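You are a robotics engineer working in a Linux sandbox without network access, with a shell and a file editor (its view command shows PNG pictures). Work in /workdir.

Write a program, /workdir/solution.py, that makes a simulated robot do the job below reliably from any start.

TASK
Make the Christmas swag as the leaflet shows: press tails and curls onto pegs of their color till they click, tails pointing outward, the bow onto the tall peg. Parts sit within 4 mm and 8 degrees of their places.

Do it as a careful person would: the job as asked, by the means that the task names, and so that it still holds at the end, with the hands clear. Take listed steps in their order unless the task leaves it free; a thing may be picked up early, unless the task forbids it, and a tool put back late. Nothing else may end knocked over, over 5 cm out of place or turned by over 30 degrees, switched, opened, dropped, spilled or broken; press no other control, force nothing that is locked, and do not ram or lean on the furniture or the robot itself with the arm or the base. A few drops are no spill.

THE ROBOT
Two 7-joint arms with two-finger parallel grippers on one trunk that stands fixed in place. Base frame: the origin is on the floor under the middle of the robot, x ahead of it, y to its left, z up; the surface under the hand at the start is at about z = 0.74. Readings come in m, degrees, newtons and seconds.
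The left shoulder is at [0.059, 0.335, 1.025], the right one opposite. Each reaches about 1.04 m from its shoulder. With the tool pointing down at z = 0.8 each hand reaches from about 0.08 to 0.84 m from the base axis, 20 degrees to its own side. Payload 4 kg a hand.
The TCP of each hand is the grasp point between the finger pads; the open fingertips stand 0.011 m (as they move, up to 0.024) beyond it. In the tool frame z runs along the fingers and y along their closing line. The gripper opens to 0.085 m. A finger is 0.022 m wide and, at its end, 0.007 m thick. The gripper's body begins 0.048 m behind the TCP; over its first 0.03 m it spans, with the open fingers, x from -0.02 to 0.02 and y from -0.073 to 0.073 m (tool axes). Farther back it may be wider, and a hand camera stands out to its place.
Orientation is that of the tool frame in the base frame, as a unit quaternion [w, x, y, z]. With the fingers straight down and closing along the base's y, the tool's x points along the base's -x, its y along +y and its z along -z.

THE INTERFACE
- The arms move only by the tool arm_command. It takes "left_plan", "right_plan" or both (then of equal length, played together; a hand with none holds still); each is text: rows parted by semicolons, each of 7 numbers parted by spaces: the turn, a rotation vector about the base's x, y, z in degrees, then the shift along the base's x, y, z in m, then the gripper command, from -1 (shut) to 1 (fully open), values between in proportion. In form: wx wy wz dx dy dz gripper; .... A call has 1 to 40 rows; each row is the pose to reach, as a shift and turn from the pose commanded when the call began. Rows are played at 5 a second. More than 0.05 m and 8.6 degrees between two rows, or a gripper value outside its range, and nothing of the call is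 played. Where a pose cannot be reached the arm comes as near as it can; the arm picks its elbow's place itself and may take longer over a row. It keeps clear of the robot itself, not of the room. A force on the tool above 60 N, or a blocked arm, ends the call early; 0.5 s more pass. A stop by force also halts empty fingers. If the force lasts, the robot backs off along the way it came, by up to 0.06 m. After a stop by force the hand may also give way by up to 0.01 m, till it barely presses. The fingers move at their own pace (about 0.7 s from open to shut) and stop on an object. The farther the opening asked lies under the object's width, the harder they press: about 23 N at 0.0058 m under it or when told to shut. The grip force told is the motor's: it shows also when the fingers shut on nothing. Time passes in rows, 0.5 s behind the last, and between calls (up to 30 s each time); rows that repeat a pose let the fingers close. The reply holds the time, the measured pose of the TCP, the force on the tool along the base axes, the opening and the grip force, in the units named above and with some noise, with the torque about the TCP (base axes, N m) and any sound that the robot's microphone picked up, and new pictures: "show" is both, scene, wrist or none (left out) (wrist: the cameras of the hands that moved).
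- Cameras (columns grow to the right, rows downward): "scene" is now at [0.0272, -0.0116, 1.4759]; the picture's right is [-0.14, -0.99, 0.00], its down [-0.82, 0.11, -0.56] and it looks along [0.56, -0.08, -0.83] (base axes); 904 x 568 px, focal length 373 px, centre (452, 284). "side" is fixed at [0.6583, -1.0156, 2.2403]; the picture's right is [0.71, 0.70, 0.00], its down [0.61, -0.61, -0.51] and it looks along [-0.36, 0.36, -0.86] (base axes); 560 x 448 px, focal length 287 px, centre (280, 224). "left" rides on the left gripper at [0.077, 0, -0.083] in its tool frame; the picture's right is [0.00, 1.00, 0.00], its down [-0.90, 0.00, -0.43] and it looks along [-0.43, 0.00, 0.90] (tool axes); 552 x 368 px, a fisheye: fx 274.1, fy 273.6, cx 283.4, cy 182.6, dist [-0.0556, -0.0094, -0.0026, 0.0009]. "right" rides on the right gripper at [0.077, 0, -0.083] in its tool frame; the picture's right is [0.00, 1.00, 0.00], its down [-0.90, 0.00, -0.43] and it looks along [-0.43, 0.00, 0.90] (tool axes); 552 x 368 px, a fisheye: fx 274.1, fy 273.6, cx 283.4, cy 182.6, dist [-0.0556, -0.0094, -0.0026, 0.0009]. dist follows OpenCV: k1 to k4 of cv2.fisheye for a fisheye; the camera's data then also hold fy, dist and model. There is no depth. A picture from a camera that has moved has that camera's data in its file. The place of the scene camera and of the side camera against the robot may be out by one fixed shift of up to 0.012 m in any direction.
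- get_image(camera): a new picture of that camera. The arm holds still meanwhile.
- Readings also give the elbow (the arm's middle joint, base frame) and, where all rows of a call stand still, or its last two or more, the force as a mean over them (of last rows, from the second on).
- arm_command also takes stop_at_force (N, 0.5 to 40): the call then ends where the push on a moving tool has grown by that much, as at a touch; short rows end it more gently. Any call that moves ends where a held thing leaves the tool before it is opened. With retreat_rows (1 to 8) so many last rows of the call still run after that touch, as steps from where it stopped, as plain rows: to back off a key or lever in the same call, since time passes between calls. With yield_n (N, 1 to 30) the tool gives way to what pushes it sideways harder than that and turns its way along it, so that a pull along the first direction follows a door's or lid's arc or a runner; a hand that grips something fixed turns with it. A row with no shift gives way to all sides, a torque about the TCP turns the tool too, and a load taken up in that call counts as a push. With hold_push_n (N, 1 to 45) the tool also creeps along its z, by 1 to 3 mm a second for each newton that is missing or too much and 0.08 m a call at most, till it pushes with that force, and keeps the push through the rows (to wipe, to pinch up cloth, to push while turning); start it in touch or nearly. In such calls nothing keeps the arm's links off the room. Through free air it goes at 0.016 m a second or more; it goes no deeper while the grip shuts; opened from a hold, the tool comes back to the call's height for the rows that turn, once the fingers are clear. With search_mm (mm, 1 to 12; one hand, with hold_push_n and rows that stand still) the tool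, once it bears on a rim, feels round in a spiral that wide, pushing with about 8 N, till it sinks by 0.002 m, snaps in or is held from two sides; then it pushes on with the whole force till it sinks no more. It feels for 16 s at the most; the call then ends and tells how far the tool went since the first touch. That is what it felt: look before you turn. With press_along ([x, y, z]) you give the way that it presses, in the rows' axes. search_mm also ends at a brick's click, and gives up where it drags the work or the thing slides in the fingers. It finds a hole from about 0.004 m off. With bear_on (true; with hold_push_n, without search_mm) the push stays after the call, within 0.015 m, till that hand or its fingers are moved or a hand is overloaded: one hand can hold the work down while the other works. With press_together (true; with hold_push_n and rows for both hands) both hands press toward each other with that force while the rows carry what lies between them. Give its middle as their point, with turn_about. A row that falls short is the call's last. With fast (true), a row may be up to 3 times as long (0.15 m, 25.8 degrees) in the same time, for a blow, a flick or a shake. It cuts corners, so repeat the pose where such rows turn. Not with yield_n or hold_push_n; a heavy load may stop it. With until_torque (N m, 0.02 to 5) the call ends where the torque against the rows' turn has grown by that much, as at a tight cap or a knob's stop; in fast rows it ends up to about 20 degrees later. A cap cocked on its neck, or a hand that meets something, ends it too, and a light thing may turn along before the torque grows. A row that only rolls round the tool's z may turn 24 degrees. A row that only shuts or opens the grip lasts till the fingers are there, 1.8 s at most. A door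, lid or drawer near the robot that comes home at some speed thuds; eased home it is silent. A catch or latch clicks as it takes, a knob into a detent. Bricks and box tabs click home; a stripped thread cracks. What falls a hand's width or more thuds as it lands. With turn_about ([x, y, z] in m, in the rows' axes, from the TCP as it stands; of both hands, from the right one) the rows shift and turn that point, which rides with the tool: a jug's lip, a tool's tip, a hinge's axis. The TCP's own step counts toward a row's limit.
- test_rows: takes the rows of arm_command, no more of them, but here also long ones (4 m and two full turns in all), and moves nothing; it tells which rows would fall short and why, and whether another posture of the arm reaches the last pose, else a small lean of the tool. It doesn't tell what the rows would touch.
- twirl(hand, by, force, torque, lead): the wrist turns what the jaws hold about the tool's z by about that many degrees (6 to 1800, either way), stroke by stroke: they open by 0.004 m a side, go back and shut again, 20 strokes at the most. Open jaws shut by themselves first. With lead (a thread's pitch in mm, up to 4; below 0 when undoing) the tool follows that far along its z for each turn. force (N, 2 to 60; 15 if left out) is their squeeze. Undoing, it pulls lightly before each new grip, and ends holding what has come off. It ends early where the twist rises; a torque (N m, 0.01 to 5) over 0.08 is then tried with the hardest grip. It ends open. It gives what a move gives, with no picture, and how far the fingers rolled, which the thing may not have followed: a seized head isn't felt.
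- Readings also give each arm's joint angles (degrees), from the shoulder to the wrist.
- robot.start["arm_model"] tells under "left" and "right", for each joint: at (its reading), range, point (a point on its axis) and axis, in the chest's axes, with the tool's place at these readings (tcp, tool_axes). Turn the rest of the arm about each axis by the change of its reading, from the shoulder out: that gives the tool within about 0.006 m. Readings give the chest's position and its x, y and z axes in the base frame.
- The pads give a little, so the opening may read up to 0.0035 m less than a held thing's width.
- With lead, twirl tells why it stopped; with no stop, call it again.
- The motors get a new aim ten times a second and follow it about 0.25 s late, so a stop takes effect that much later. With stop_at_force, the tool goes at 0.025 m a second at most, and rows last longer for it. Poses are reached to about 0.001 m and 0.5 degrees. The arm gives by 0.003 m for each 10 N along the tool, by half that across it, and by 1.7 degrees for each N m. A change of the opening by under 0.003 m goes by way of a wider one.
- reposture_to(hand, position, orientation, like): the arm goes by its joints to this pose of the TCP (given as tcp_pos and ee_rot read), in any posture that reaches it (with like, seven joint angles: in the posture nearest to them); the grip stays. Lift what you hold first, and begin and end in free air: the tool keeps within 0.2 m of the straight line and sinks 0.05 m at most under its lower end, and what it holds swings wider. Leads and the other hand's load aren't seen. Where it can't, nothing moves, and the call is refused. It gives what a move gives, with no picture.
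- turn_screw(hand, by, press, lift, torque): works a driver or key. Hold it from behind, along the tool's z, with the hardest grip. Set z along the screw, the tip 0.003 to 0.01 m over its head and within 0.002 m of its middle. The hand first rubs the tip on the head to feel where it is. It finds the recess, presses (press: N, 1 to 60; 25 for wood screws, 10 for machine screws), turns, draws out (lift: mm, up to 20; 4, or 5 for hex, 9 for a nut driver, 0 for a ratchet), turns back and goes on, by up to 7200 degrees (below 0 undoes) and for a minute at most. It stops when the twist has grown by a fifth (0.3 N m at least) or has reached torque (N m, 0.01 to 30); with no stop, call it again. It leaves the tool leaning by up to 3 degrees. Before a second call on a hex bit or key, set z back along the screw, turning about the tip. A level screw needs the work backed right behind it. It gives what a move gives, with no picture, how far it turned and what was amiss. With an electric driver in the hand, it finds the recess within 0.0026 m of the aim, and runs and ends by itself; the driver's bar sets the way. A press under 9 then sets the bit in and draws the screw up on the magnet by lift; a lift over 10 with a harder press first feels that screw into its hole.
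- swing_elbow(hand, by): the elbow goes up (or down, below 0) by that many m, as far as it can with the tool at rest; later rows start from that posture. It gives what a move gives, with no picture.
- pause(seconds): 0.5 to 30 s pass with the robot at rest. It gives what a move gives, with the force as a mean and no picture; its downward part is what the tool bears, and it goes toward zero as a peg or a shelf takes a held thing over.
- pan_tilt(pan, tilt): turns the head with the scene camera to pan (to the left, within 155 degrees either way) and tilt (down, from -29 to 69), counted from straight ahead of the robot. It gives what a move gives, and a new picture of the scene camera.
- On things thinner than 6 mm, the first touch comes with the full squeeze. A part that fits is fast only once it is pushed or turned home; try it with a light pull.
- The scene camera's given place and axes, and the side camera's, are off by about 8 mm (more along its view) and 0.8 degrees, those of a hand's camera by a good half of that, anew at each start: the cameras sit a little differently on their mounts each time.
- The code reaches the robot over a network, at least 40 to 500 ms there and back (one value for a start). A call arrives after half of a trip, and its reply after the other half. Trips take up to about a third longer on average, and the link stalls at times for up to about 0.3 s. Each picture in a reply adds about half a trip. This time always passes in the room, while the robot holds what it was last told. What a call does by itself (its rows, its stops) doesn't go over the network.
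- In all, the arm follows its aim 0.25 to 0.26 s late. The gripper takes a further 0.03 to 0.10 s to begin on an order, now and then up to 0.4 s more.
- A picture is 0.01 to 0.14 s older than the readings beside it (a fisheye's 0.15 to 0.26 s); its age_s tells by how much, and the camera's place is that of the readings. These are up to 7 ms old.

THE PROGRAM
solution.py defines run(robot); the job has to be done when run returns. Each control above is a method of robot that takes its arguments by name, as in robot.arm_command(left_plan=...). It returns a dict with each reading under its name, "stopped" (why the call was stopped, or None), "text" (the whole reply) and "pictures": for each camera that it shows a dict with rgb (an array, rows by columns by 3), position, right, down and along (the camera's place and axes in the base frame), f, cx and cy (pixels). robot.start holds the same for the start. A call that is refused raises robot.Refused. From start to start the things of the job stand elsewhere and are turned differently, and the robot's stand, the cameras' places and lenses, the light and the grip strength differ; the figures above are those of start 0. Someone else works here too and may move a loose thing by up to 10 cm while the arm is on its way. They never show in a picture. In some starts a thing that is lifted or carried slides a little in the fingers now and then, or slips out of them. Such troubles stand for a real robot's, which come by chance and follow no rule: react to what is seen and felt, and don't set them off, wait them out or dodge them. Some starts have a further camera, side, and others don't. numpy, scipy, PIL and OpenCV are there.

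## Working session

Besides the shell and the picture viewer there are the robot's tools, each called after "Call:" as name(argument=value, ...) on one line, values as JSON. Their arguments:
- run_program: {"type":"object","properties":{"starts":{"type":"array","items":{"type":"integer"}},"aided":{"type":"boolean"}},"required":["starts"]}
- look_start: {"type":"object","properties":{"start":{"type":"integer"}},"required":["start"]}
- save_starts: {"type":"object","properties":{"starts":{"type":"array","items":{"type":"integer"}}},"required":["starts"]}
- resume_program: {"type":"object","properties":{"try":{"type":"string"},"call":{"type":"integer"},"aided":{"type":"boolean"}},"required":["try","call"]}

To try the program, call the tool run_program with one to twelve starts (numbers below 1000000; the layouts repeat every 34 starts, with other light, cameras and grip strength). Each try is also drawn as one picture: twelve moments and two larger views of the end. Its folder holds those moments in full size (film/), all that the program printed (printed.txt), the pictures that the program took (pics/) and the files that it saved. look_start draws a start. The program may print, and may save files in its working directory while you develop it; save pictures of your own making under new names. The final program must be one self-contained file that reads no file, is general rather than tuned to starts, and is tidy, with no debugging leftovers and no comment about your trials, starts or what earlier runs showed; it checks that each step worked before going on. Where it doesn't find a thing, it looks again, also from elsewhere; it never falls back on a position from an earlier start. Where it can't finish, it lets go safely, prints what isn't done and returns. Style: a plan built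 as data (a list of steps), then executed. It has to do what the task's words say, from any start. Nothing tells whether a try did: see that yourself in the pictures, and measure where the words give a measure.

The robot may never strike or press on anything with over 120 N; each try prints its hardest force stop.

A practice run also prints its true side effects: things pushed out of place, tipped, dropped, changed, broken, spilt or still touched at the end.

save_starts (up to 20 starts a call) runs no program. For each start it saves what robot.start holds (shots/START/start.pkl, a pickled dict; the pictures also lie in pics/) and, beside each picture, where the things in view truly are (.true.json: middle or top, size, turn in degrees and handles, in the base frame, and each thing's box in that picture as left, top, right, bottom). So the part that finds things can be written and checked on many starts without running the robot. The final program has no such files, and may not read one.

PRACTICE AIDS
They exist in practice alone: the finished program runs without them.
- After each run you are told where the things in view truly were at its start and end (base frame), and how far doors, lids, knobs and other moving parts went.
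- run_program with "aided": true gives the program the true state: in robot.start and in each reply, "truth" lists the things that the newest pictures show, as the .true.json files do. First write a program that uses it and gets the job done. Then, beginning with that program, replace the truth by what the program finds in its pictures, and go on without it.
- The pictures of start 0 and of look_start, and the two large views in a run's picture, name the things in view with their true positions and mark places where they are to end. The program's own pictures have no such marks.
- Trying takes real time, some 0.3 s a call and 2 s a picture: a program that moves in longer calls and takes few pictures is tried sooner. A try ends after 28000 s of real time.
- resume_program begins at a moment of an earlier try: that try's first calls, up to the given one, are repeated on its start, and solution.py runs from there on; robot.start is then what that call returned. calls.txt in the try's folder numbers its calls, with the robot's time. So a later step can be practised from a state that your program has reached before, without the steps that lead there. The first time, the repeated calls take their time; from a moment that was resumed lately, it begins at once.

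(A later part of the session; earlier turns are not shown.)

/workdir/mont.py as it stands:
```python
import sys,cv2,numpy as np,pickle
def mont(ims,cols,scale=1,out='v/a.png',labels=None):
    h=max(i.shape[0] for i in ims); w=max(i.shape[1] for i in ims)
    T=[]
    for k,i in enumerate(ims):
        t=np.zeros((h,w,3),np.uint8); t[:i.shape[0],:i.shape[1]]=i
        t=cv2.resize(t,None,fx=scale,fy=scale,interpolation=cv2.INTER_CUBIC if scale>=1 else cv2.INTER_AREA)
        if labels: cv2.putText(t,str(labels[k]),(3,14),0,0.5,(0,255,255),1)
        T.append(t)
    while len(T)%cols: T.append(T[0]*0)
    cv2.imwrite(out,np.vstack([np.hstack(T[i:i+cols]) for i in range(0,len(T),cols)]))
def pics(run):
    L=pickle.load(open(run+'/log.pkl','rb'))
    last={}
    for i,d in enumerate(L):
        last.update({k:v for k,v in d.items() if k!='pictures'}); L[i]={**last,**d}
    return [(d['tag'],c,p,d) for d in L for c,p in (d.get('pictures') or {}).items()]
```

```bash
cd /workdir && cat src/dev.py lg.py t14.py t15.py build.sh d.sh; cat ex/x13.py
```

```text
# ================================================================ development add-on
import pickle, time, traceback, inspect
LOG, TAGS, OUT = [], [], open("dev.txt", "w")
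BEGAN, REAL = time.time(), 3600
LAST = {"clock": 0, "n": 0}


def say(*words):
    OUT.write("%6.1f #%d " % (LAST["clock"], LAST["n"]) + " ".join(str(w) for w in words) + "\n")
    OUT.flush()


class Stop(Exception):
    pass


class Spy:
    def __init__(self, robot):
        self._r, self.start, self.Refused = robot, robot.start, robot.Refused
        LOG.append({"n": 0, "tags": (), **{k: v for k, v in robot.start.items() if k != "pictures"}})

    def __getattr__(self, name):
        def call(**kw):
            t0 = time.time()
            try:
                reply = getattr(self._r, name)(**kw)
            except self._r.Refused as e:
                say("REFUSED", name, str(e)[:200], str(kw)[:200])
                LAST["refused"] = LAST.get("refused", 0) + 1
                if LAST["refused"] > 3:
                    raise Stop()
                raise
            LAST["n"] += 1
            if time.time() - BEGAN > REAL:
                raise Stop()
            LAST["clock"] = reply.get("clock", LAST["clock"])
            entry = {k: v for k, v in reply.items() if k != "pictures"}
            entry.update(real=time.time() - BEGAN, took=time.time() - t0, cpu=time.process_time(), n=LAST["n"], call=name, kw=kw, tags=tuple(TAGS),
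                         cams={c: {k: v for k, v in p.items() if k != "rgb"} for c, p in (reply.get("pictures") or {}).items()})
            LOG.append(entry)
            if name in ("swing_elbow", "reposture_to"):
                say("  ", name, kw["hand"], LOG[-2][kw["hand"] + "_joint angles"], reply[kw["hand"] + "_joint angles"])
            if reply.get("stopped") and "as much as" not in reply["stopped"] or "out of reach" in reply["text"] or reply.get("heard") not in (None, "snap"):
                say("!!", name, reply.get("stopped"), reply.get("heard"), [l for l in reply["text"].split("\n") if "reach" in l])
            return reply
        return call


def pose_text(T):
    return "(%.4f %.4f %.4f y%.1f t%.0f)" % (*T[:3, 3], heading(T), tilt(T))


def traced(cls, name, after=None):
    plain = getattr(cls, name)

    def wrapper(self, *a, **k):
        TAGS.append(name)
        try:
            result = plain(self, *a, **k)
        finally:
            TAGS.pop()
        if after:
            after(self, result, *a)
        return result
    setattr(cls, name, wrapper)


def after_picture(job, view, arm):
    s = job.scene
    LOG[-1]["state"] = dict(arm=arm.name, mount=arm.mount.copy(), tool=view.tool, table=s.table.copy(), frame=s.frame.copy(),
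                            leaflet=s.leaflet.copy(), filled=[tuple(p) for p in s.filled], opening=arm.opening,
                            loose=[(p.name, p.pose.copy(), p.slant, p.score) for p in s.loose],
                            hold=arm.hold and (arm.hold.name, arm.hold.pose.copy(), arm.hold.width))


def part_text(p):
    return "%s%s s%.2f" % (p.name[:3], pose_text(p.pose), p.score)


def after_choose(job, result, part, peg):
    t, direct = result
    a, b = t.arm.in_range(stances_of(np.array([part.pose @ approach(t.grip), t.goal @ t.grip.pose])))
    say("  choose", t.arm.name[0], part_text(part), "c%.1f" % t.cost,
        "tw", t.arm.twists(np.array([a, b])).round(), "ln", a[4].round(), b[4].round(), "sk", t.grip.skew,
        "" if direct else "STAGE " + pose_text(t.goal))


def after_identify(job, result, arm, names, point):
    near = [p for p in job.scene.loose if np.hypot(*(p.middle - point)[:2]) < 0.08]
    say("  identify", [n[:3] for n in names], np.round(point[:2], 3), *[part_text(p) for p in near])


def after_check(job, result, arm, view, peg=None):
    if peg or result is False:
        say("  frame", result, pose_text(job.scene.frame), arm.hold and pose_text(LAST["grip"] @ arm.hold.pose))


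def after_pick(job, result, part, t):
    LAST.update(grip=t.grip.pose)
    say("  held w%.4f" % t.arm.opening, pose_text(t.grip.pose @ t.arm.hold.pose))


for _n, _a in dict(picture=after_picture, choose=after_choose, identify=after_identify, check_frame=after_check, pick_up=after_pick,
                   calibrate=lambda j, r, arm: say("calibrated", arm.name, (arm.mount[:3, 3] * 1000).round(1), Rotation.from_matrix(arm.mount[:3, :3]).as_rotvec(degrees=True).round(2), pose_text(j.scene.frame)),
                   measure_table=lambda j, r: say("table", j.scene.table.ravel(), "leaflet", pose_text(j.scene.leaflet)),
                   find_scene=lambda j, r: say("scene", j.scene.table.ravel(), pose_text(j.scene.frame)),
                   take_stock=lambda j, r: say("stock", len(j.scene.loose), "short", dict(j.scene.shortage())),
                   seek_frame=lambda j, r: say("  sought", pose_text(j.scene.frame)),
                   press_on=lambda j, r, arm, peg, seat: say("  SNAP", len(j.scene.filled), "touches", sum("press_on" in e["tags"] and e["kw"].get("stop_at_force") == 5 for e in LOG[LAST.get("mark", 0):]) - 1),
                   examine=None, set_down=lambda j, r, *a: say("  set down"), sight_peg=None, look_at=None, park=None, rise=None,
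                   regroup=None, let_go=None, search=None, travel=None, mount=None).items():
    traced(Job, _n, _a)

_carry_out = Job.carry_out


def carry_out(self, step):
    say("STEP", step.what)
    LAST["mark"] = len(LOG)
    LAST["job"] = self
    if len(self.scene.filled if self.scene else ()) >= LIMIT and "press" in step.what:
        raise Stop()
    return _carry_out(self, step)


Job.carry_out = carry_out
_setback = Setback.__init__


def setback(self, text):
    say("SETBACK", text)
    LAST["setbacks"] = LAST.get("setbacks", 0) + 1
    if LAST["setbacks"] > 14:
        raise Stop()
    _setback(self, text)


Setback.__init__ = setback
_run, _print = run, print
print = lambda *a: say("PRINT", *a)


def run(robot):
    began = time.time()
    try:
        _run(Spy(robot))
    except Stop:
        say("STOPPED")
    except Exception:
        say("CRASH", traceback.format_exc())
        _print("CRASH", traceback.format_exc()[-400:])
    finally:
        pickle.dump(LOG, open("log.pkl", "wb"))
        text = open("dev.txt").read()
        _print("snaps", text.count("SNAP"), "setbacks", text.count("SETBACK"), "clock", LAST["clock"], "real", round(time.time() - began), "cpu", round(time.process_time()))
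# helpers to replay logged pictures of dev runs
from t3 import *
import json,glob
def load(run):
    L=pickle.load(open(run+'/log.pkl','rb'))
    F=sorted((f for f in glob.glob(run+'/pics/*.png') if not os.path.basename(f).startswith('000')),key=lambda f:int(os.path.basename(f).split('_')[0]))
    E=[e for e in L if e.get('cams')]
    if len(F)!=len(E): print('pics',len(F),'entries',len(E))
    for e,f in zip(E,F): e['file']=f
    return {e['n']:e for e in L}
def scene_of(st):
    sc=Scene.__new__(Scene);sc.table,sc.leaflet,sc.frame=st['table'],st['leaflet'],st['frame'].copy()
    sc.filled=tuple(Peg(*p) for p in st['filled']);sc.loose=[Part(*p) for p in st['loose']];return sc
def view_of(run,L,n):
    e=L[n];st=e['state'];c=st['arm'];p=dict(e['cams'][c]);p['rgb']=cv2.imread(e['file'])[...,::-1]
    v=View(p);v.tool=st['tool'];v.hidden=[carry(v.tool,box_points(b,0.01)) for b in hand_boxes(st["opening"])]
    hold=st['hold'] and Hold(*st['hold'][:3])

    return v.mounted(st['mount'],st['table']),scene_of(st),hold
def drawn(v,sc=None):
    im=np.clip(v.rgb*200,0,255).astype(np.uint8)[...,::-1].copy()
    e=cv2.morphologyEx(v.clear,cv2.MORPH_GRADIENT,np.ones((2,2)))>0;im[e]=(255,255,0)
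    if sc:
        for peg in PEGS:
            cv2.circle(im,tuple(np.int32(v.project(carry(sc.frame,(peg.x,peg.y,DISC_Z))))),2,(255,0,255),-1)
    return im
# offline feasibility of recovery planning: disturbed part at random places
from t3 import *
import json
S=pickle.load(open('scenes2.pkl','rb'))
class R: pass
def setup(s):
    r=R();r.start=pickle.load(open(f'shots/{s}/start.pkl','rb'));job=Job(r)
    job.scene=sc=Scene.__new__(Scene);sc.table,sc.leaflet,sc.frame,ls=S[s];sc.leaflet=sc.leaflet if ls>0.44 else shift(sc.table[1,0]-0.2,sc.table[:,1].mean()+0.04,TABLE_Z);sc.filled=();sc.loose=[]
    for f in os.listdir(f'shots/{s}/pics'):
        if f.endswith('true.json'):
            T=json.load(open(f'shots/{s}/pics/'+f));T=T if isinstance(T,list) else T['things']
            for t in T:
                if 'frame' in t['name']: sc.frame=truepose(t);sc.frame[2,3]=TABLE_Z;continue
                q=Part([NAMES[k] for k in NAMES if k in t['name']][0],truepose(t),0,0.95);q.pose[2,3]=TABLE_Z
                if not any(apart(q.pose,o.pose)<0.01 for o in sc.loose): sc.loose.append(q)
    sc.loose.append(Part('bow',shift(sc.table[1,0]-0.1,sc.table[0,1]+0.3,TABLE_Z)@turn(z=s*47),0,0.95))
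    if any(sc.loose[-1].overlaps(o) for o in sc.loose[:-1]): sc.loose=[o for o in sc.loose[:-1] if not o.overlaps(sc.loose[-1])]+sc.loose[-1:]
    return job,sc
def chain(job,sc,part,peg,own=True):
    out=[]
    for it in range(4):
        t0=time.time()
        try: tr,direct=job.choose(part,peg)
        except Setback as e: out.append('FAIL(%.0fs)'%(time.time()-t0));return out,False
        a,b=stances_of(np.array([part.pose@tr.grip.pose,tr.goal@tr.grip.pose]))
        out.append('%s%.0f[%d>%d%s]%s'%(tr.arm.name[0],tr.cost,round(a[4]),round(b[4]),' t%d'%tilt(tr.goal) if tilt(tr.goal)>1 else '','(%.0fs)'%(time.time()-t0) if time.time()-t0>2 else ''));job.active=tr.arm
        if direct: return out,True
        g=tr.goal
        if 1<tilt(g)<70: g=shift(*carry(g,part.kind.middle)[:2],TABLE_Z)@turn(z=heading(g))@laid(part.kind,np.eye(4))
        part.pose=g
        if not own: return out,True
    return out,False
if __name__=='__main__':
  mode=sys.argv[1]
  for s in map(int,sys.argv[2:]) if sys.argv[2:] else range(34):
    job,sc=setup(s);rng=np.random.default_rng(s);t0=time.time();out=[]
    if mode=='plain':
        for peg in PEGS[:12]:
            if sc.named(PART_FOR[peg.colour]):
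                for k in range(4):
                    part,tr=job.next_part(peg)
                    own=part.name==PART_FOR[peg.colour]
                    o,ok=chain(job,sc,part,peg,own)
                    out.append(('' if own else 'B'+part.name[:3]+':')+'>'.join(o))
                    if own or not ok:
                        sc.loose.remove(part);break
            sc.filled+=(peg,)
    else:
        n0=0 if mode=='tail' else 8
        sc.filled=tuple(PEGS[:n0]);sc.loose=[p for p in sc.loose if n0==0 or p.kind is not TAIL];peg=PEGS[n0]
        part=sc.named(PART_FOR[peg.colour])[0];home=part.pose.copy();ter=sc.terrain(part)
        for k in range(5):
            while True:
                xy=rng.uniform(sc.table[0]+0.05,sc.table[1]-0.05) if k>1 else rng.choice(sc.named(part.name)).middle[:2]+rng.normal(0,0.08,2)
                if (xy<sc.table[0]+0.04).any() or (xy>sc.table[1]-0.04).any(): continue
                part.pose=shift(*xy,TABLE_Z)@turn(z=rng.uniform(0,360))@laid(part.kind,part.kind.rests[1])
                if ter.heights.ravel()[ter.cells(part.bulk)].max()<TABLE_Z+0.001: break
            o,ok=chain(job,sc,part,peg);out.append('(%.2f,%.2f)'%tuple(xy)+'>'.join(o));part.pose=home
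    print(s,' '.join(out),round(time.time()-t0),flush=True)
from ti import *
class R: pass
def job_at(name,n):
    run='runs/'+name.replace('_','_start');L=load(run);r=R();r.start=pickle.load(open('shots/%d/start.pkl'%(int(name.split('_')[1])%34),'rb'));job=Job(r)
    k=max(k for k,e in L.items() if k<=n and 'state' in e);job.scene=scene(run,L,k)
    for a in job.arms: a.read(L[n])
    return job,L,run
if __name__=='__main__':
  for nm,n in(('014_0',550),('014_2',429),('014_4',500)):
    job,L,run=job_at(nm,n);sc=job.scene;print([txt(p) for p in sc.loose],len(sc.filled))
    sc.filled=tuple(PEGS[:16])
    for a in job.seats(PEGS[16]):
        c0=np.isfinite(a.costs).sum();a.check(np.arange(len(a.grips)));ok=np.nonzero(np.isfinite(a.costs))[0]
        print(a.arm.name,c0,len(ok),[(stances_of(a.grips[i].pose)[0,3:5].round().tolist(),round(a.costs[i],1)) for i in ok[:6]])
#!/bin/bash
# ./build.sh [dev [LIMIT]]
cd /workdir/src
{ cat head.py p0_maps.py; for f in p1_shapes p2_vision p3_arms p4_world p5_job; do [ $f = p1_shapes ] && echo || { echo; echo; }; cat $f.py; done
  if [ "$1" = dev ]; then cat dev.py; echo "LIMIT = ${2:-99}"; [ -n "$3" ] && cat $3; fi; } > ../solution.py
python3 -c "import ast;ast.parse(open('/workdir/solution.py').read())" && wc -l ../solution.py
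#!/bin/bash
# d.sh RUN_START from to
grep -v PRINT /workdir/runs/${1/_/_start}/dev.txt | awk -v a=$2 -v b=$3 '{n=substr($2,2)+0; if(n>=a&&n<=b)print}' | sed -E 's/^ *[0-9.]+ //; s/0.7400 //g; s/ +/ /g; s/[()'"'"',]//g' | cut -c1-${4:-130}
MODES = {(0.4565, 0.2949, 1.0722): 'curls', (0.4279, 0.3355, 1.0815): 'curls', (0.4871, 0.2407, 1.0579): 'curls', (0.5057, 0.1995, 1.0137): 'curls', (0.5077, 0.4133, 1.0384): 'drop', (0.5289, 0.369, 1.0573): 'drop', (0.4992, 0.2149, 0.9791): 'drop', (0.5066, 0.1967, 1.04): 'normal', (0.4494, 0.0963, 1.0716): 'normal', (0.5208, 0.1553, 1.0): 'normal', (0.5087, 0.4412, 1.069): 'normal', (0.4567, 0.2948, 1.0492): 'normal'}
_plan = plan_for


def drop(job, name):
    sc = job.scene
    parts = [p for p in sc.loose if p.name == name and not getattr(p, "dropped", 0)]
    peg = [p for p in PEGS if PART_FOR[p.colour] == name][-1]
    part = job.examine(job.choose(parts, peg)[0])
    t, direct = job.choose([part], peg)
    job.pick_up(t)
    arm = t.arm
    k = LAST["drops"] = LAST.get("drops", 0) + 1
    spot = carry(sc.frame, [(0.05, 0.0, 0), (-0.1, 0.2, 0), (0.15, -0.15, 0), (-0.1, -0.03, 0), (0.18, 0.12, 0)][k % 5])
    st = job.twisted(arm, spot, 180)
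    job.travel(arm, lifted(st - (0, 0.1 * arm.side, 0, 0, 0, 0), load_of(arm)))
    arm.hold, arm.asked = None, WIDEST
    arm.follow(line_through([arm.stance, arm.stance + (0, 0.12 * arm.side, 0, 0, 0, 0)], 0.04))
    say("dropped", name, spot)
    for twist, slant, height in ((180, 0, 0.34), (120, 25, 0.26), (240, 25, 0.26)):
        job.look_at(arm, spot, 0.1, job.twisted(arm, spot, twist), slant=slant, height=height)
        say("   view", name)


def turn_test(job):
    plain = job.let_go

    def let_go(arm):
        c = shift(*job.scene.seat(job.scene.filled[-1])[:3, 3])
        job.picture(arm)
        for a in (5, 5):
            arm.straight(c @ turn(z=a) @ np.linalg.inv(c) @ arm.tool)
            job.picture(arm)
            say("turned", arm.reply[arm.name + "_ft_torque"], arm.reply[arm.name + "_contact_force"], [(t["name"][:6], t["yaw"]) for t in arm.reply["truth"] if "frame" in t["name"] or abs(t["centre"][2] - 0.765) < 0.002])
        plain(arm)
    job.let_go = let_go
    try:
        job.mount(PEGS[2])
    finally:
        job.let_go = plain


def plan_for(job):
    here = np.array(job.robot.start["left_tcp_pos"])
    mode = MODES[min(MODES, key=lambda k: np.linalg.norm(here - k))]
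    say("MODE", mode)
    plan = _plan(job)
    if mode == "curls":
        return plan[:7] + plan[15:-1] + plan[7:15] + plan[-1:]
    if mode == "drop":
        return plan[:7] + [Step("turn", turn_test, (job,), 1, False)] + [Step("drop", drop, (job, n), 1, False) for n in ("jute curl", "red curl", "jute curl", "red curl", "bow", "striped tail")]
    return plan
```

```bash
cd /workdir; cat ed.py ti.py t3.py; ls runs | tail -20; nproc
```

```text
def edit(p,*pairs):
    p='/workdir/src/'+p;s=open(p).read()
    for a,b in zip(pairs[::2],pairs[1::2]):
        assert s.count(a)==1,(p,a[:70],s.count(a))
        s=s.replace(a,b)
    open(p,'w').write(s)
def between(p,start,end,new):
    p='/workdir/src/'+p;s=open(p).read();i=s.index(start);j=s.index(end,i+1) if end else len(s)
    open(p,'w').write(s[:i]+new+s[j:])
# offline test of observe / oddities / identify on logged pictures
from lg import *
def scene(run,L,n):
    st=L[n]['state'];sc=Scene(st['table'],st['leaflet'],st['frame'].copy()) if 'S' not in scene.__dict__ else copy.copy(scene.S)
    scene.S=sc;sc.table,sc.leaflet=st['table'],st['leaflet'];sc.filled=tuple(Peg(*p) for p in st['filled']);sc.loose=[Part(*p) for p in st['loose']]
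    cal=[k for k,e in L.items() if 'calibrate' in e['tags'] and 'state' in e][-5:];after=[k for k,e in L.items() if k>cal[-1] and 'state' in e][0]
    views=[view_of(run,L,k)[0].mounted(L[after]['state']['mount'],st['table']) for k in cal]
    sc.frame=L[after]['state']['frame'];sc.learn_frame(views);sc.frame=st['frame'].copy()
    return sc
def txt(p): return '%s(%.3f %.3f %.3f t%.0f s%.2f)'%(p.name[:3],*p.middle,tilt(p.pose),p.score)
def overlay(v,parts):
    im=drawn(v)
    for p in parts:
        px=np.int32(v.project(carry(p.pose,look_of(p.name,0.0013)[:,:3]))).clip(0,(551,367));m=np.zeros(im.shape[:2],np.uint8);m[px[:,1],px[:,0]]=1
        m=cv2.morphologyEx(m,cv2.MORPH_CLOSE,np.ones((3,3)));im[cv2.morphologyEx(m,cv2.MORPH_GRADIENT,np.ones((2,2)))>0]=(255,0,0)
    return im
if __name__=='__main__':
    ims=[];lab=[]
    for a in sys.argv[1:]:
        run,ns=a.split(':');run='runs/'+run.replace('_','_start');L=load(run);ns=[int(n) for n in ns.split(',')]
        sc=scene(run,L,ns[0]);views=[view_of(run,L,n)[0] for n in ns]
        for p in sc.loose: p.slant=90
        f,q,sh=settle(sc.filled,sc.frame,views,(0.008,0.004,0.002))
        if sh>0.3: sc.frame=f
        def enter(seen,apart,sc=sc):
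            if len(apart)>4: print('     best',txt(seen))
            Scene.enter(sc,seen,apart)
        t0=time.time();before=list(sc.loose);sc.observe(views[0]);t1=time.time()
        print(a,'%.1fs'%(t1-t0),'new',*[txt(p) for p in sc.loose if p not in before],'gone',*[txt(p) for p in before if p not in sc.loose],'short',dict(sc.shortage()))
        odd=sc.oddities(views[0],0.08);print('  odd',[np.round(o[:2],3).tolist() for o in odd])
        if len(views)>1:
            sc.enter=enter
            for o in odd[:2]:
                sc.loose=[p for p in sc.loose if np.hypot(*(p.middle-o)[:2])>0.04]
                before=list(sc.loose);t0=time.time();sc.identify(list(sc.shortage()),o,views);print('  id %.0fs'%(time.time()-t0),*[txt(p) for p in sc.loose if p not in before])
        sc.__dict__.pop('enter',0);print('  true',*['%s%s t%d'%(t['name'][:3],t['centre'],t['tilt']) for t in L[ns[0]]['truth'] if t.get('tilt',0)>3])
        for v in views[:2]: ims.append(overlay(v,sc.loose));lab.append(a)
        b=sc.backed(views[0],sc.loose);ims.append(np.uint8(np.clip(b.backdrop*200,0,255))[...,::-1].copy());lab.append('')
    mont(ims,3,0.8,labels=lab)
import time,pickle,sys,os
for f in('head','p0_maps','p1_shapes','p2_vision','p3_arms','p4_world','p5_job'):
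    if os.path.exists(f'src/{f}.py'): exec(compile(open(f'src/{f}.py').read(),f'src/{f}.py','exec'))
from mont import *
np.set_printoptions(suppress=True,precision=4,linewidth=160)
C=pickle.load(open('cal8.pkl','rb'));Q=pickle.load(open('cal10.pkl','rb'));C[1,'left'],C[1,'right']=Q['left'],Q['right']
TAB=np.array([[0.18,-0.71],[0.88,0.68]])
def mk(p,s=1,tab=None):
    h=p[1];d=p[3];q=d[h+'_ee_rot'];T=shift(*d[h+'_tcp_pos']);T[:3,:3]=Rotation.from_quat([*q[1:],q[0]]).as_matrix()
    m=C[s,h];v=View(p[2]);v.tool=T;v.hidden=[box_points(b,0.01) for b in hand_boxes(d[h+'_grip_width'])]
    return v.mounted(shift(*m[:3])@turn(*np.degrees(m[3:6])),TAB if tab is None else tab)
NAMES={'dotted':'dotted tail','striped':'striped tail','jute':'jute curl','red':'red curl','bow':'bow'}
def truepose(t):
    T=shift(*t['centre'][:2],t['foot_top_z'][0])@turn(z=t['yaw'])
    return T@shift(-0.0425) if 'tails' in t['name'] else T@shift(0.013,0,0.001) if 'frame' in t['name'] else T
def show(v,items,box=None):
    im=np.clip(v.rgb*200,0,255).astype(np.uint8);syn=np.full_like(im,200)
    for look,T in items:
        P=carry(T,look[:,:3]);o=np.argsort(-np.linalg.norm(P-v.eye,axis=1));uv=np.round(v.project(P[o])).astype(int)
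        ok=(uv>=0).all(1)&(uv<im.shape[1::-1]).all(1);syn[uv[ok,1],uv[ok,0]]=np.clip(look[o][ok,3:]*200,0,255)
    e=cv2.morphologyEx(v.clear,cv2.MORPH_GRADIENT,np.ones((2,2)))>0;im[e]=(0,255,255)
    return im[...,::-1],syn[...,::-1]
011_start22
012_start1
012_start22
012_start5
013_start0
013_start1
013_start10
013_start13
013_start22
013_start3
013_start5
013_start7
014_start0
014_start1
014_start13
014_start2
014_start22
014_start3
014_start4
014_start7
2
```

```bash
cd /workdir && ./d.sh 014_1 0 400 | head -120
```

```text
#0 STEP raise the left hand
#3 reposture_to left [-40.4 24.4 -67.8 86.4 22.6 84.3 152.2] [-8.4 13.7 -1.3 64.3 -6.8 52.6 9.0]
#3 STEP raise the right hand
#6 reposture_to right [-1.4 31.1 -40.9 69.4 19.6 86.1 143.6] [-8.1 13.6 -1.3 64.5 -6.3 52.3 8.6]
#6 STEP find the table the leaflet and the frame
#7 scene [ 0.194 -0.73 0.894 0.66 ] 0.4981 0.0285 y-88.5 t0
#7 STEP calibrate the left camera
#17 calibrated left [-1.7 -2.5 -1.3] [-0.02 0.33 -0.31] 0.4821 0.0394 y-88.4 t0
#17 STEP calibrate the right camera
#28 calibrated right [-0.4 1.6 -3.8] [-0.72 0.32 -0.04] 0.4831 0.0388 y-88.6 t0
#28 STEP measure the table
#30 table [ 0.18131707 -0.71131148 0.88131707 0.67868852] leaflet 0.7049 0.0530 y2.7 t0
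#30 STEP find the parts
#70 stock 20 short {}
#70 STEP press a dotted tail onto the green peg at -0.170 +0.123
#73 choose l dot0.3652 0.4151 y-0.0 t0 s0.93 c0.6 tw [165. 184.] ln -0.0 -0.0 sk 0 
#80 held w0.0157 0.0003 -0.0000 0.0002 y-1.0 t1
#82 frame True 0.4822 0.0393 y-88.4 t0 0.0003 -0.0000 0.0002 y-1.0 t1
#84 frame True 0.4822 0.0391 y-88.5 t0 0.0013 -0.0000 0.0010 y-0.6 t5
#88 frame None 0.4822 0.0391 y-88.5 t0 0.0026 -0.0000 0.0012 y0.3 t9
#92 frame None 0.4822 0.0391 y-88.5 t0 0.0026 -0.0000 0.0012 y0.3 t9
#96 frame None 0.4822 0.0391 y-88.5 t0 0.0026 -0.0000 0.0012 y0.3 t9
#100 SNAP 1 touches 4
#100 STEP press a dotted tail onto the green peg at -0.170 -0.123
#103 choose l dot0.2308 0.5327 y70.0 t0 s0.90 c3.8 tw [202. 34.] ln -0.0 -0.0 sk 0 
#110 held w0.0161 0.0003 -0.0000 0.0003 y-0.1 t1
#113 frame True 0.4806 0.0406 y-88.2 t0 0.0003 -0.0000 0.0003 y-0.1 t1
#115 frame True 0.4809 0.0406 y-88.1 t0 0.0003 -0.0000 0.0003 y-0.1 t1
#119 SNAP 2 touches 1
#119 STEP press a dotted tail onto the green peg at +0.105 +0.059
#123 choose l dot0.2355 0.3891 y1.3 t0 s0.92 c7.8 tw [170. 166.] ln -20.0 -20.0 sk 0 STAGE 0.3650 0.4360 y0.0 t0
#131 held w0.0157 -0.0001 -0.0000 -0.0003 y0.1 t1
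#137 set down
#139 choose l dot0.3655 0.4367 y0.2 t0 s0.93 c0.5 tw [161. 211.] ln -0.0 -0.0 sk 0 
#146 held w0.0163 0.0000 -0.0000 -0.0006 y-0.2 t0
#148 frame True 0.4806 0.0412 y-88.1 t0 -0.0011 -0.0000 -0.0004 y-3.9 t4
#150 frame True 0.4810 0.0409 y-87.9 t0 -0.0011 -0.0000 -0.0004 y-3.9 t4
#154 SNAP 3 touches 1
#154 STEP press a dotted tail onto the green peg at +0.105 -0.059
#156 choose l dot0.4691 0.6129 y-111.0 t0 s0.88 c8.4 tw [228. 255.] ln 30.0 30.0 sk 0 
#163 held w0.0155 0.0000 0.0000 0.0000 y0.3 t0
#164 !! arm_command stopped in row 8 left hand: the held thing left the tool; the commanded pose is now the measured one None []
#164 SETBACK the dotted tail slipped out of the fingers
#168 stock 17 short {}
#170 choose l dot0.5149 0.6042 y-131.2 t0 s0.90 c6.4 tw [202. 249.] ln 20.0 20.0 sk 0 
#177 held w0.0155 -0.0009 0.0000 0.0002 y-0.0 t0
#179 frame True 0.4809 0.0411 y-88.0 t0 -0.0009 0.0000 0.0002 y-0.0 t0
#181 frame True 0.4809 0.0409 y-88.0 t0 -0.0009 0.0000 0.0002 y-0.0 t0
#185 SNAP 4 touches 1
#185 STEP press a striped tail onto the white peg at -0.220 +0.000
#188 choose r str0.4205 -0.6687 y85.8 t0 s0.95 c1.5 tw [ 46. 140.] ln 10.0 10.0 sk 0 
#195 held w0.0158 -0.0005 -0.0000 0.0004 y-0.7 t0
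#198 frame None 0.4809 0.0409 y-88.0 t0 -0.0005 -0.0000 0.0004 y-0.7 t0
#200 frame True 0.4814 0.0397 y-88.0 t0 -0.0005 -0.0000 0.0004 y-0.7 t0
#203 frame None 0.4814 0.0397 y-88.0 t0 -0.0005 -0.0000 0.0004 y-0.7 t0
#207 SNAP 5 touches 1
#207 STEP press a striped tail onto the white peg at -0.047 +0.094
#210 choose r str0.3484 -0.4652 y-1.7 t0 s0.95 c1.4 tw [157. 228.] ln -0.0 -0.0 sk 0 
#217 held w0.0159 -0.0008 -0.0000 -0.0007 y-0.3 t0
#219 frame True 0.4814 0.0401 y-88.2 t0 -0.0008 -0.0000 -0.0007 y-0.3 t0
#221 frame None 0.4814 0.0401 y-88.2 t0 -0.0008 -0.0000 -0.0007 y-0.3 t0
#225 SNAP 6 touches 1
#225 STEP press a striped tail onto the white peg at -0.047 -0.094
#228 choose r str0.2636 -0.5590 y-87.5 t0 s0.94 c3.1 tw [221. 40.] ln -0.0 -0.0 sk 0 
#235 held w0.0161 -0.0011 -0.0000 -0.0001 y0.0 t0
#239 frame True 0.4816 0.0400 y-88.2 t0 -0.0011 -0.0000 -0.0001 y0.0 t0
#241 frame None 0.4816 0.0400 y-88.2 t0 -0.0011 -0.0000 -0.0001 y0.0 t0
#245 SNAP 7 touches 1
#245 STEP press a striped tail onto the white peg at +0.220 +0.000
#248 choose r str0.2195 -0.4481 y6.0 t0 s0.95 c3.8 tw [153. 275.] ln -20.0 -20.0 sk 0 
#255 held w0.0159 -0.0027 -0.0000 0.0004 y-0.2 t1
#257 frame None 0.4816 0.0400 y-88.2 t0 -0.0027 -0.0000 0.0004 y-0.2 t1
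#259 frame True 0.4830 0.0408 y-88.2 t0 -0.0027 -0.0000 0.0004 y-0.2 t1
#262 frame None 0.4830 0.0408 y-88.2 t0 -0.0013 -0.0000 0.0005 y-4.5 t1
#266 SNAP 8 touches 1
#266 STEP press a jute curl onto the tan peg at -0.055 +0.000
#269 choose l jut0.5313 0.4617 y90.6 t0 s0.85 c0.0 tw [166. 211.] ln -0.0 -0.0 sk 0 
#276 held w0.0522 0.0000 0.0008 -0.0010 y0.1 t0
#278 frame True 0.4815 0.0409 y-87.8 t0 0.0000 0.0008 -0.0010 y0.1 t0
#280 frame True 0.4815 0.0405 y-87.8 t0 0.0000 0.0008 -0.0010 y0.1 t0
#284 SNAP 9 touches 1
#284 STEP press a jute curl onto the tan peg at +0.020 +0.000
#286 choose l jut0.6010 0.5658 y-130.2 t0 s0.88 c0.1 tw [117. 129.] ln -0.0 -0.0 sk 0 
#293 held w0.0520 -0.0000 -0.0003 0.0001 y-0.1 t0
#295 frame True 0.4810 0.0403 y-87.8 t0 -0.0000 -0.0003 0.0001 y-0.1 t0
#297 frame True 0.4808 0.0400 y-87.9 t0 -0.0000 -0.0003 0.0001 y-0.1 t0
#301 SNAP 10 touches 1
#301 STEP press a jute curl onto the tan peg at +0.095 +0.000
#303 choose l jut0.5840 0.3818 y-33.3 t0 s0.85 c0.1 tw [142. 134.] ln -0.0 -0.0 sk 0 
#310 held w0.0520 0.0005 -0.0000 -0.0003 y-0.1 t0
#312 frame True 0.4807 0.0383 y-88.0 t0 0.0010 -0.0000 0.0007 y-7.0 t0
#314 frame None 0.4807 0.0383 y-88.0 t0 0.0010 -0.0000 0.0007 y-7.0 t0
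#318 SNAP 11 touches 1
#318 STEP press a jute curl onto the tan peg at +0.162 +0.000
#320 choose l jut0.7338 0.3969 y45.8 t0 s0.86 c0.6 tw [130. 139.] ln -0.0 -0.0 sk 0 
#327 held w0.0521 -0.0000 -0.0002 -0.0008 y-0.1 t0
#329 frame True 0.4808 0.0384 y-88.0 t0 -0.0000 -0.0002 -0.0008 y-0.1 t0
#331 frame None 0.4808 0.0384 y-88.0 t0 -0.0000 -0.0002 -0.0008 y-0.1 t0
#335 SNAP 12 touches 1
#335 STEP press a red curl onto the red peg at -0.085 +0.076
#337 choose l red0.2651 -0.1556 y105.2 t0 s0.86 c0.1 tw [262. 205.] ln -0.0 -0.0 sk 0 
#344 held w0.0521 -0.0000 -0.0003 0.0002 y-0.0 t0
#346 frame True 0.4804 0.0383 y-87.9 t0 -0.0000 -0.0003 0.0002 y-0.0 t0
#348 frame True 0.4803 0.0377 y-87.8 t0 -0.0000 -0.0003 0.0002 y-0.0 t0
#352 SNAP 13 touches 1
#352 STEP press a red curl onto the red peg at -0.085 -0.076
#355 choose r red0.6177 -0.5601 y-102.3 t0 s0.86 c0.0 tw [170. 231.] ln -0.0 -0.0 sk 0 
#362 held w0.0522 -0.0000 -0.0031 0.0002 y-0.1 t0
#365 frame True 0.4808 0.0371 y-88.0 t0 -0.0000 -0.0031 0.0002 y-0.1 t0
#367 frame True 0.4808 0.0367 y-88.1 t0 -0.0000 -0.0031 0.0002 y-0.1 t0
#371 frame True 0.4810 0.0367 y-88.1 t0 -0.0000 -0.0031 0.0002 y-0.1 t0
#375 frame True 0.4810 0.0367 y-88.1 t0 -0.0000 -0.0031 0.0002 y-0.1 t0
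#379 frame True 0.4810 0.0367 y-88.1 t0 -0.0000 -0.0031 0.0002 y-0.1 t0
#383 frame True 0.4811 0.0368 y-88.0 t0 -0.0000 -0.0031 0.0002 y-0.1 t0
#387 SNAP 14 touches 5
#387 STEP press a red curl onto the red peg at -0.015 +0.061
#389 choose r red0.5390 -0.3257 y146.5 t0 s0.85 c2.1 tw [125. 127.] ln -0.0 -0.0 sk 0 
#396 held w0.0518 0.0000 0.0019 0.0001 y-0.2 t0
#398 frame None 0.4811 0.0368 y-88.0 t0 0.0000 0.0019 0.0001 y-0.2 t0
#400 frame True 0.4821 0.0375 y-88.2 t0 0.0000 0.0019 0.0001 y-0.2 t0
```

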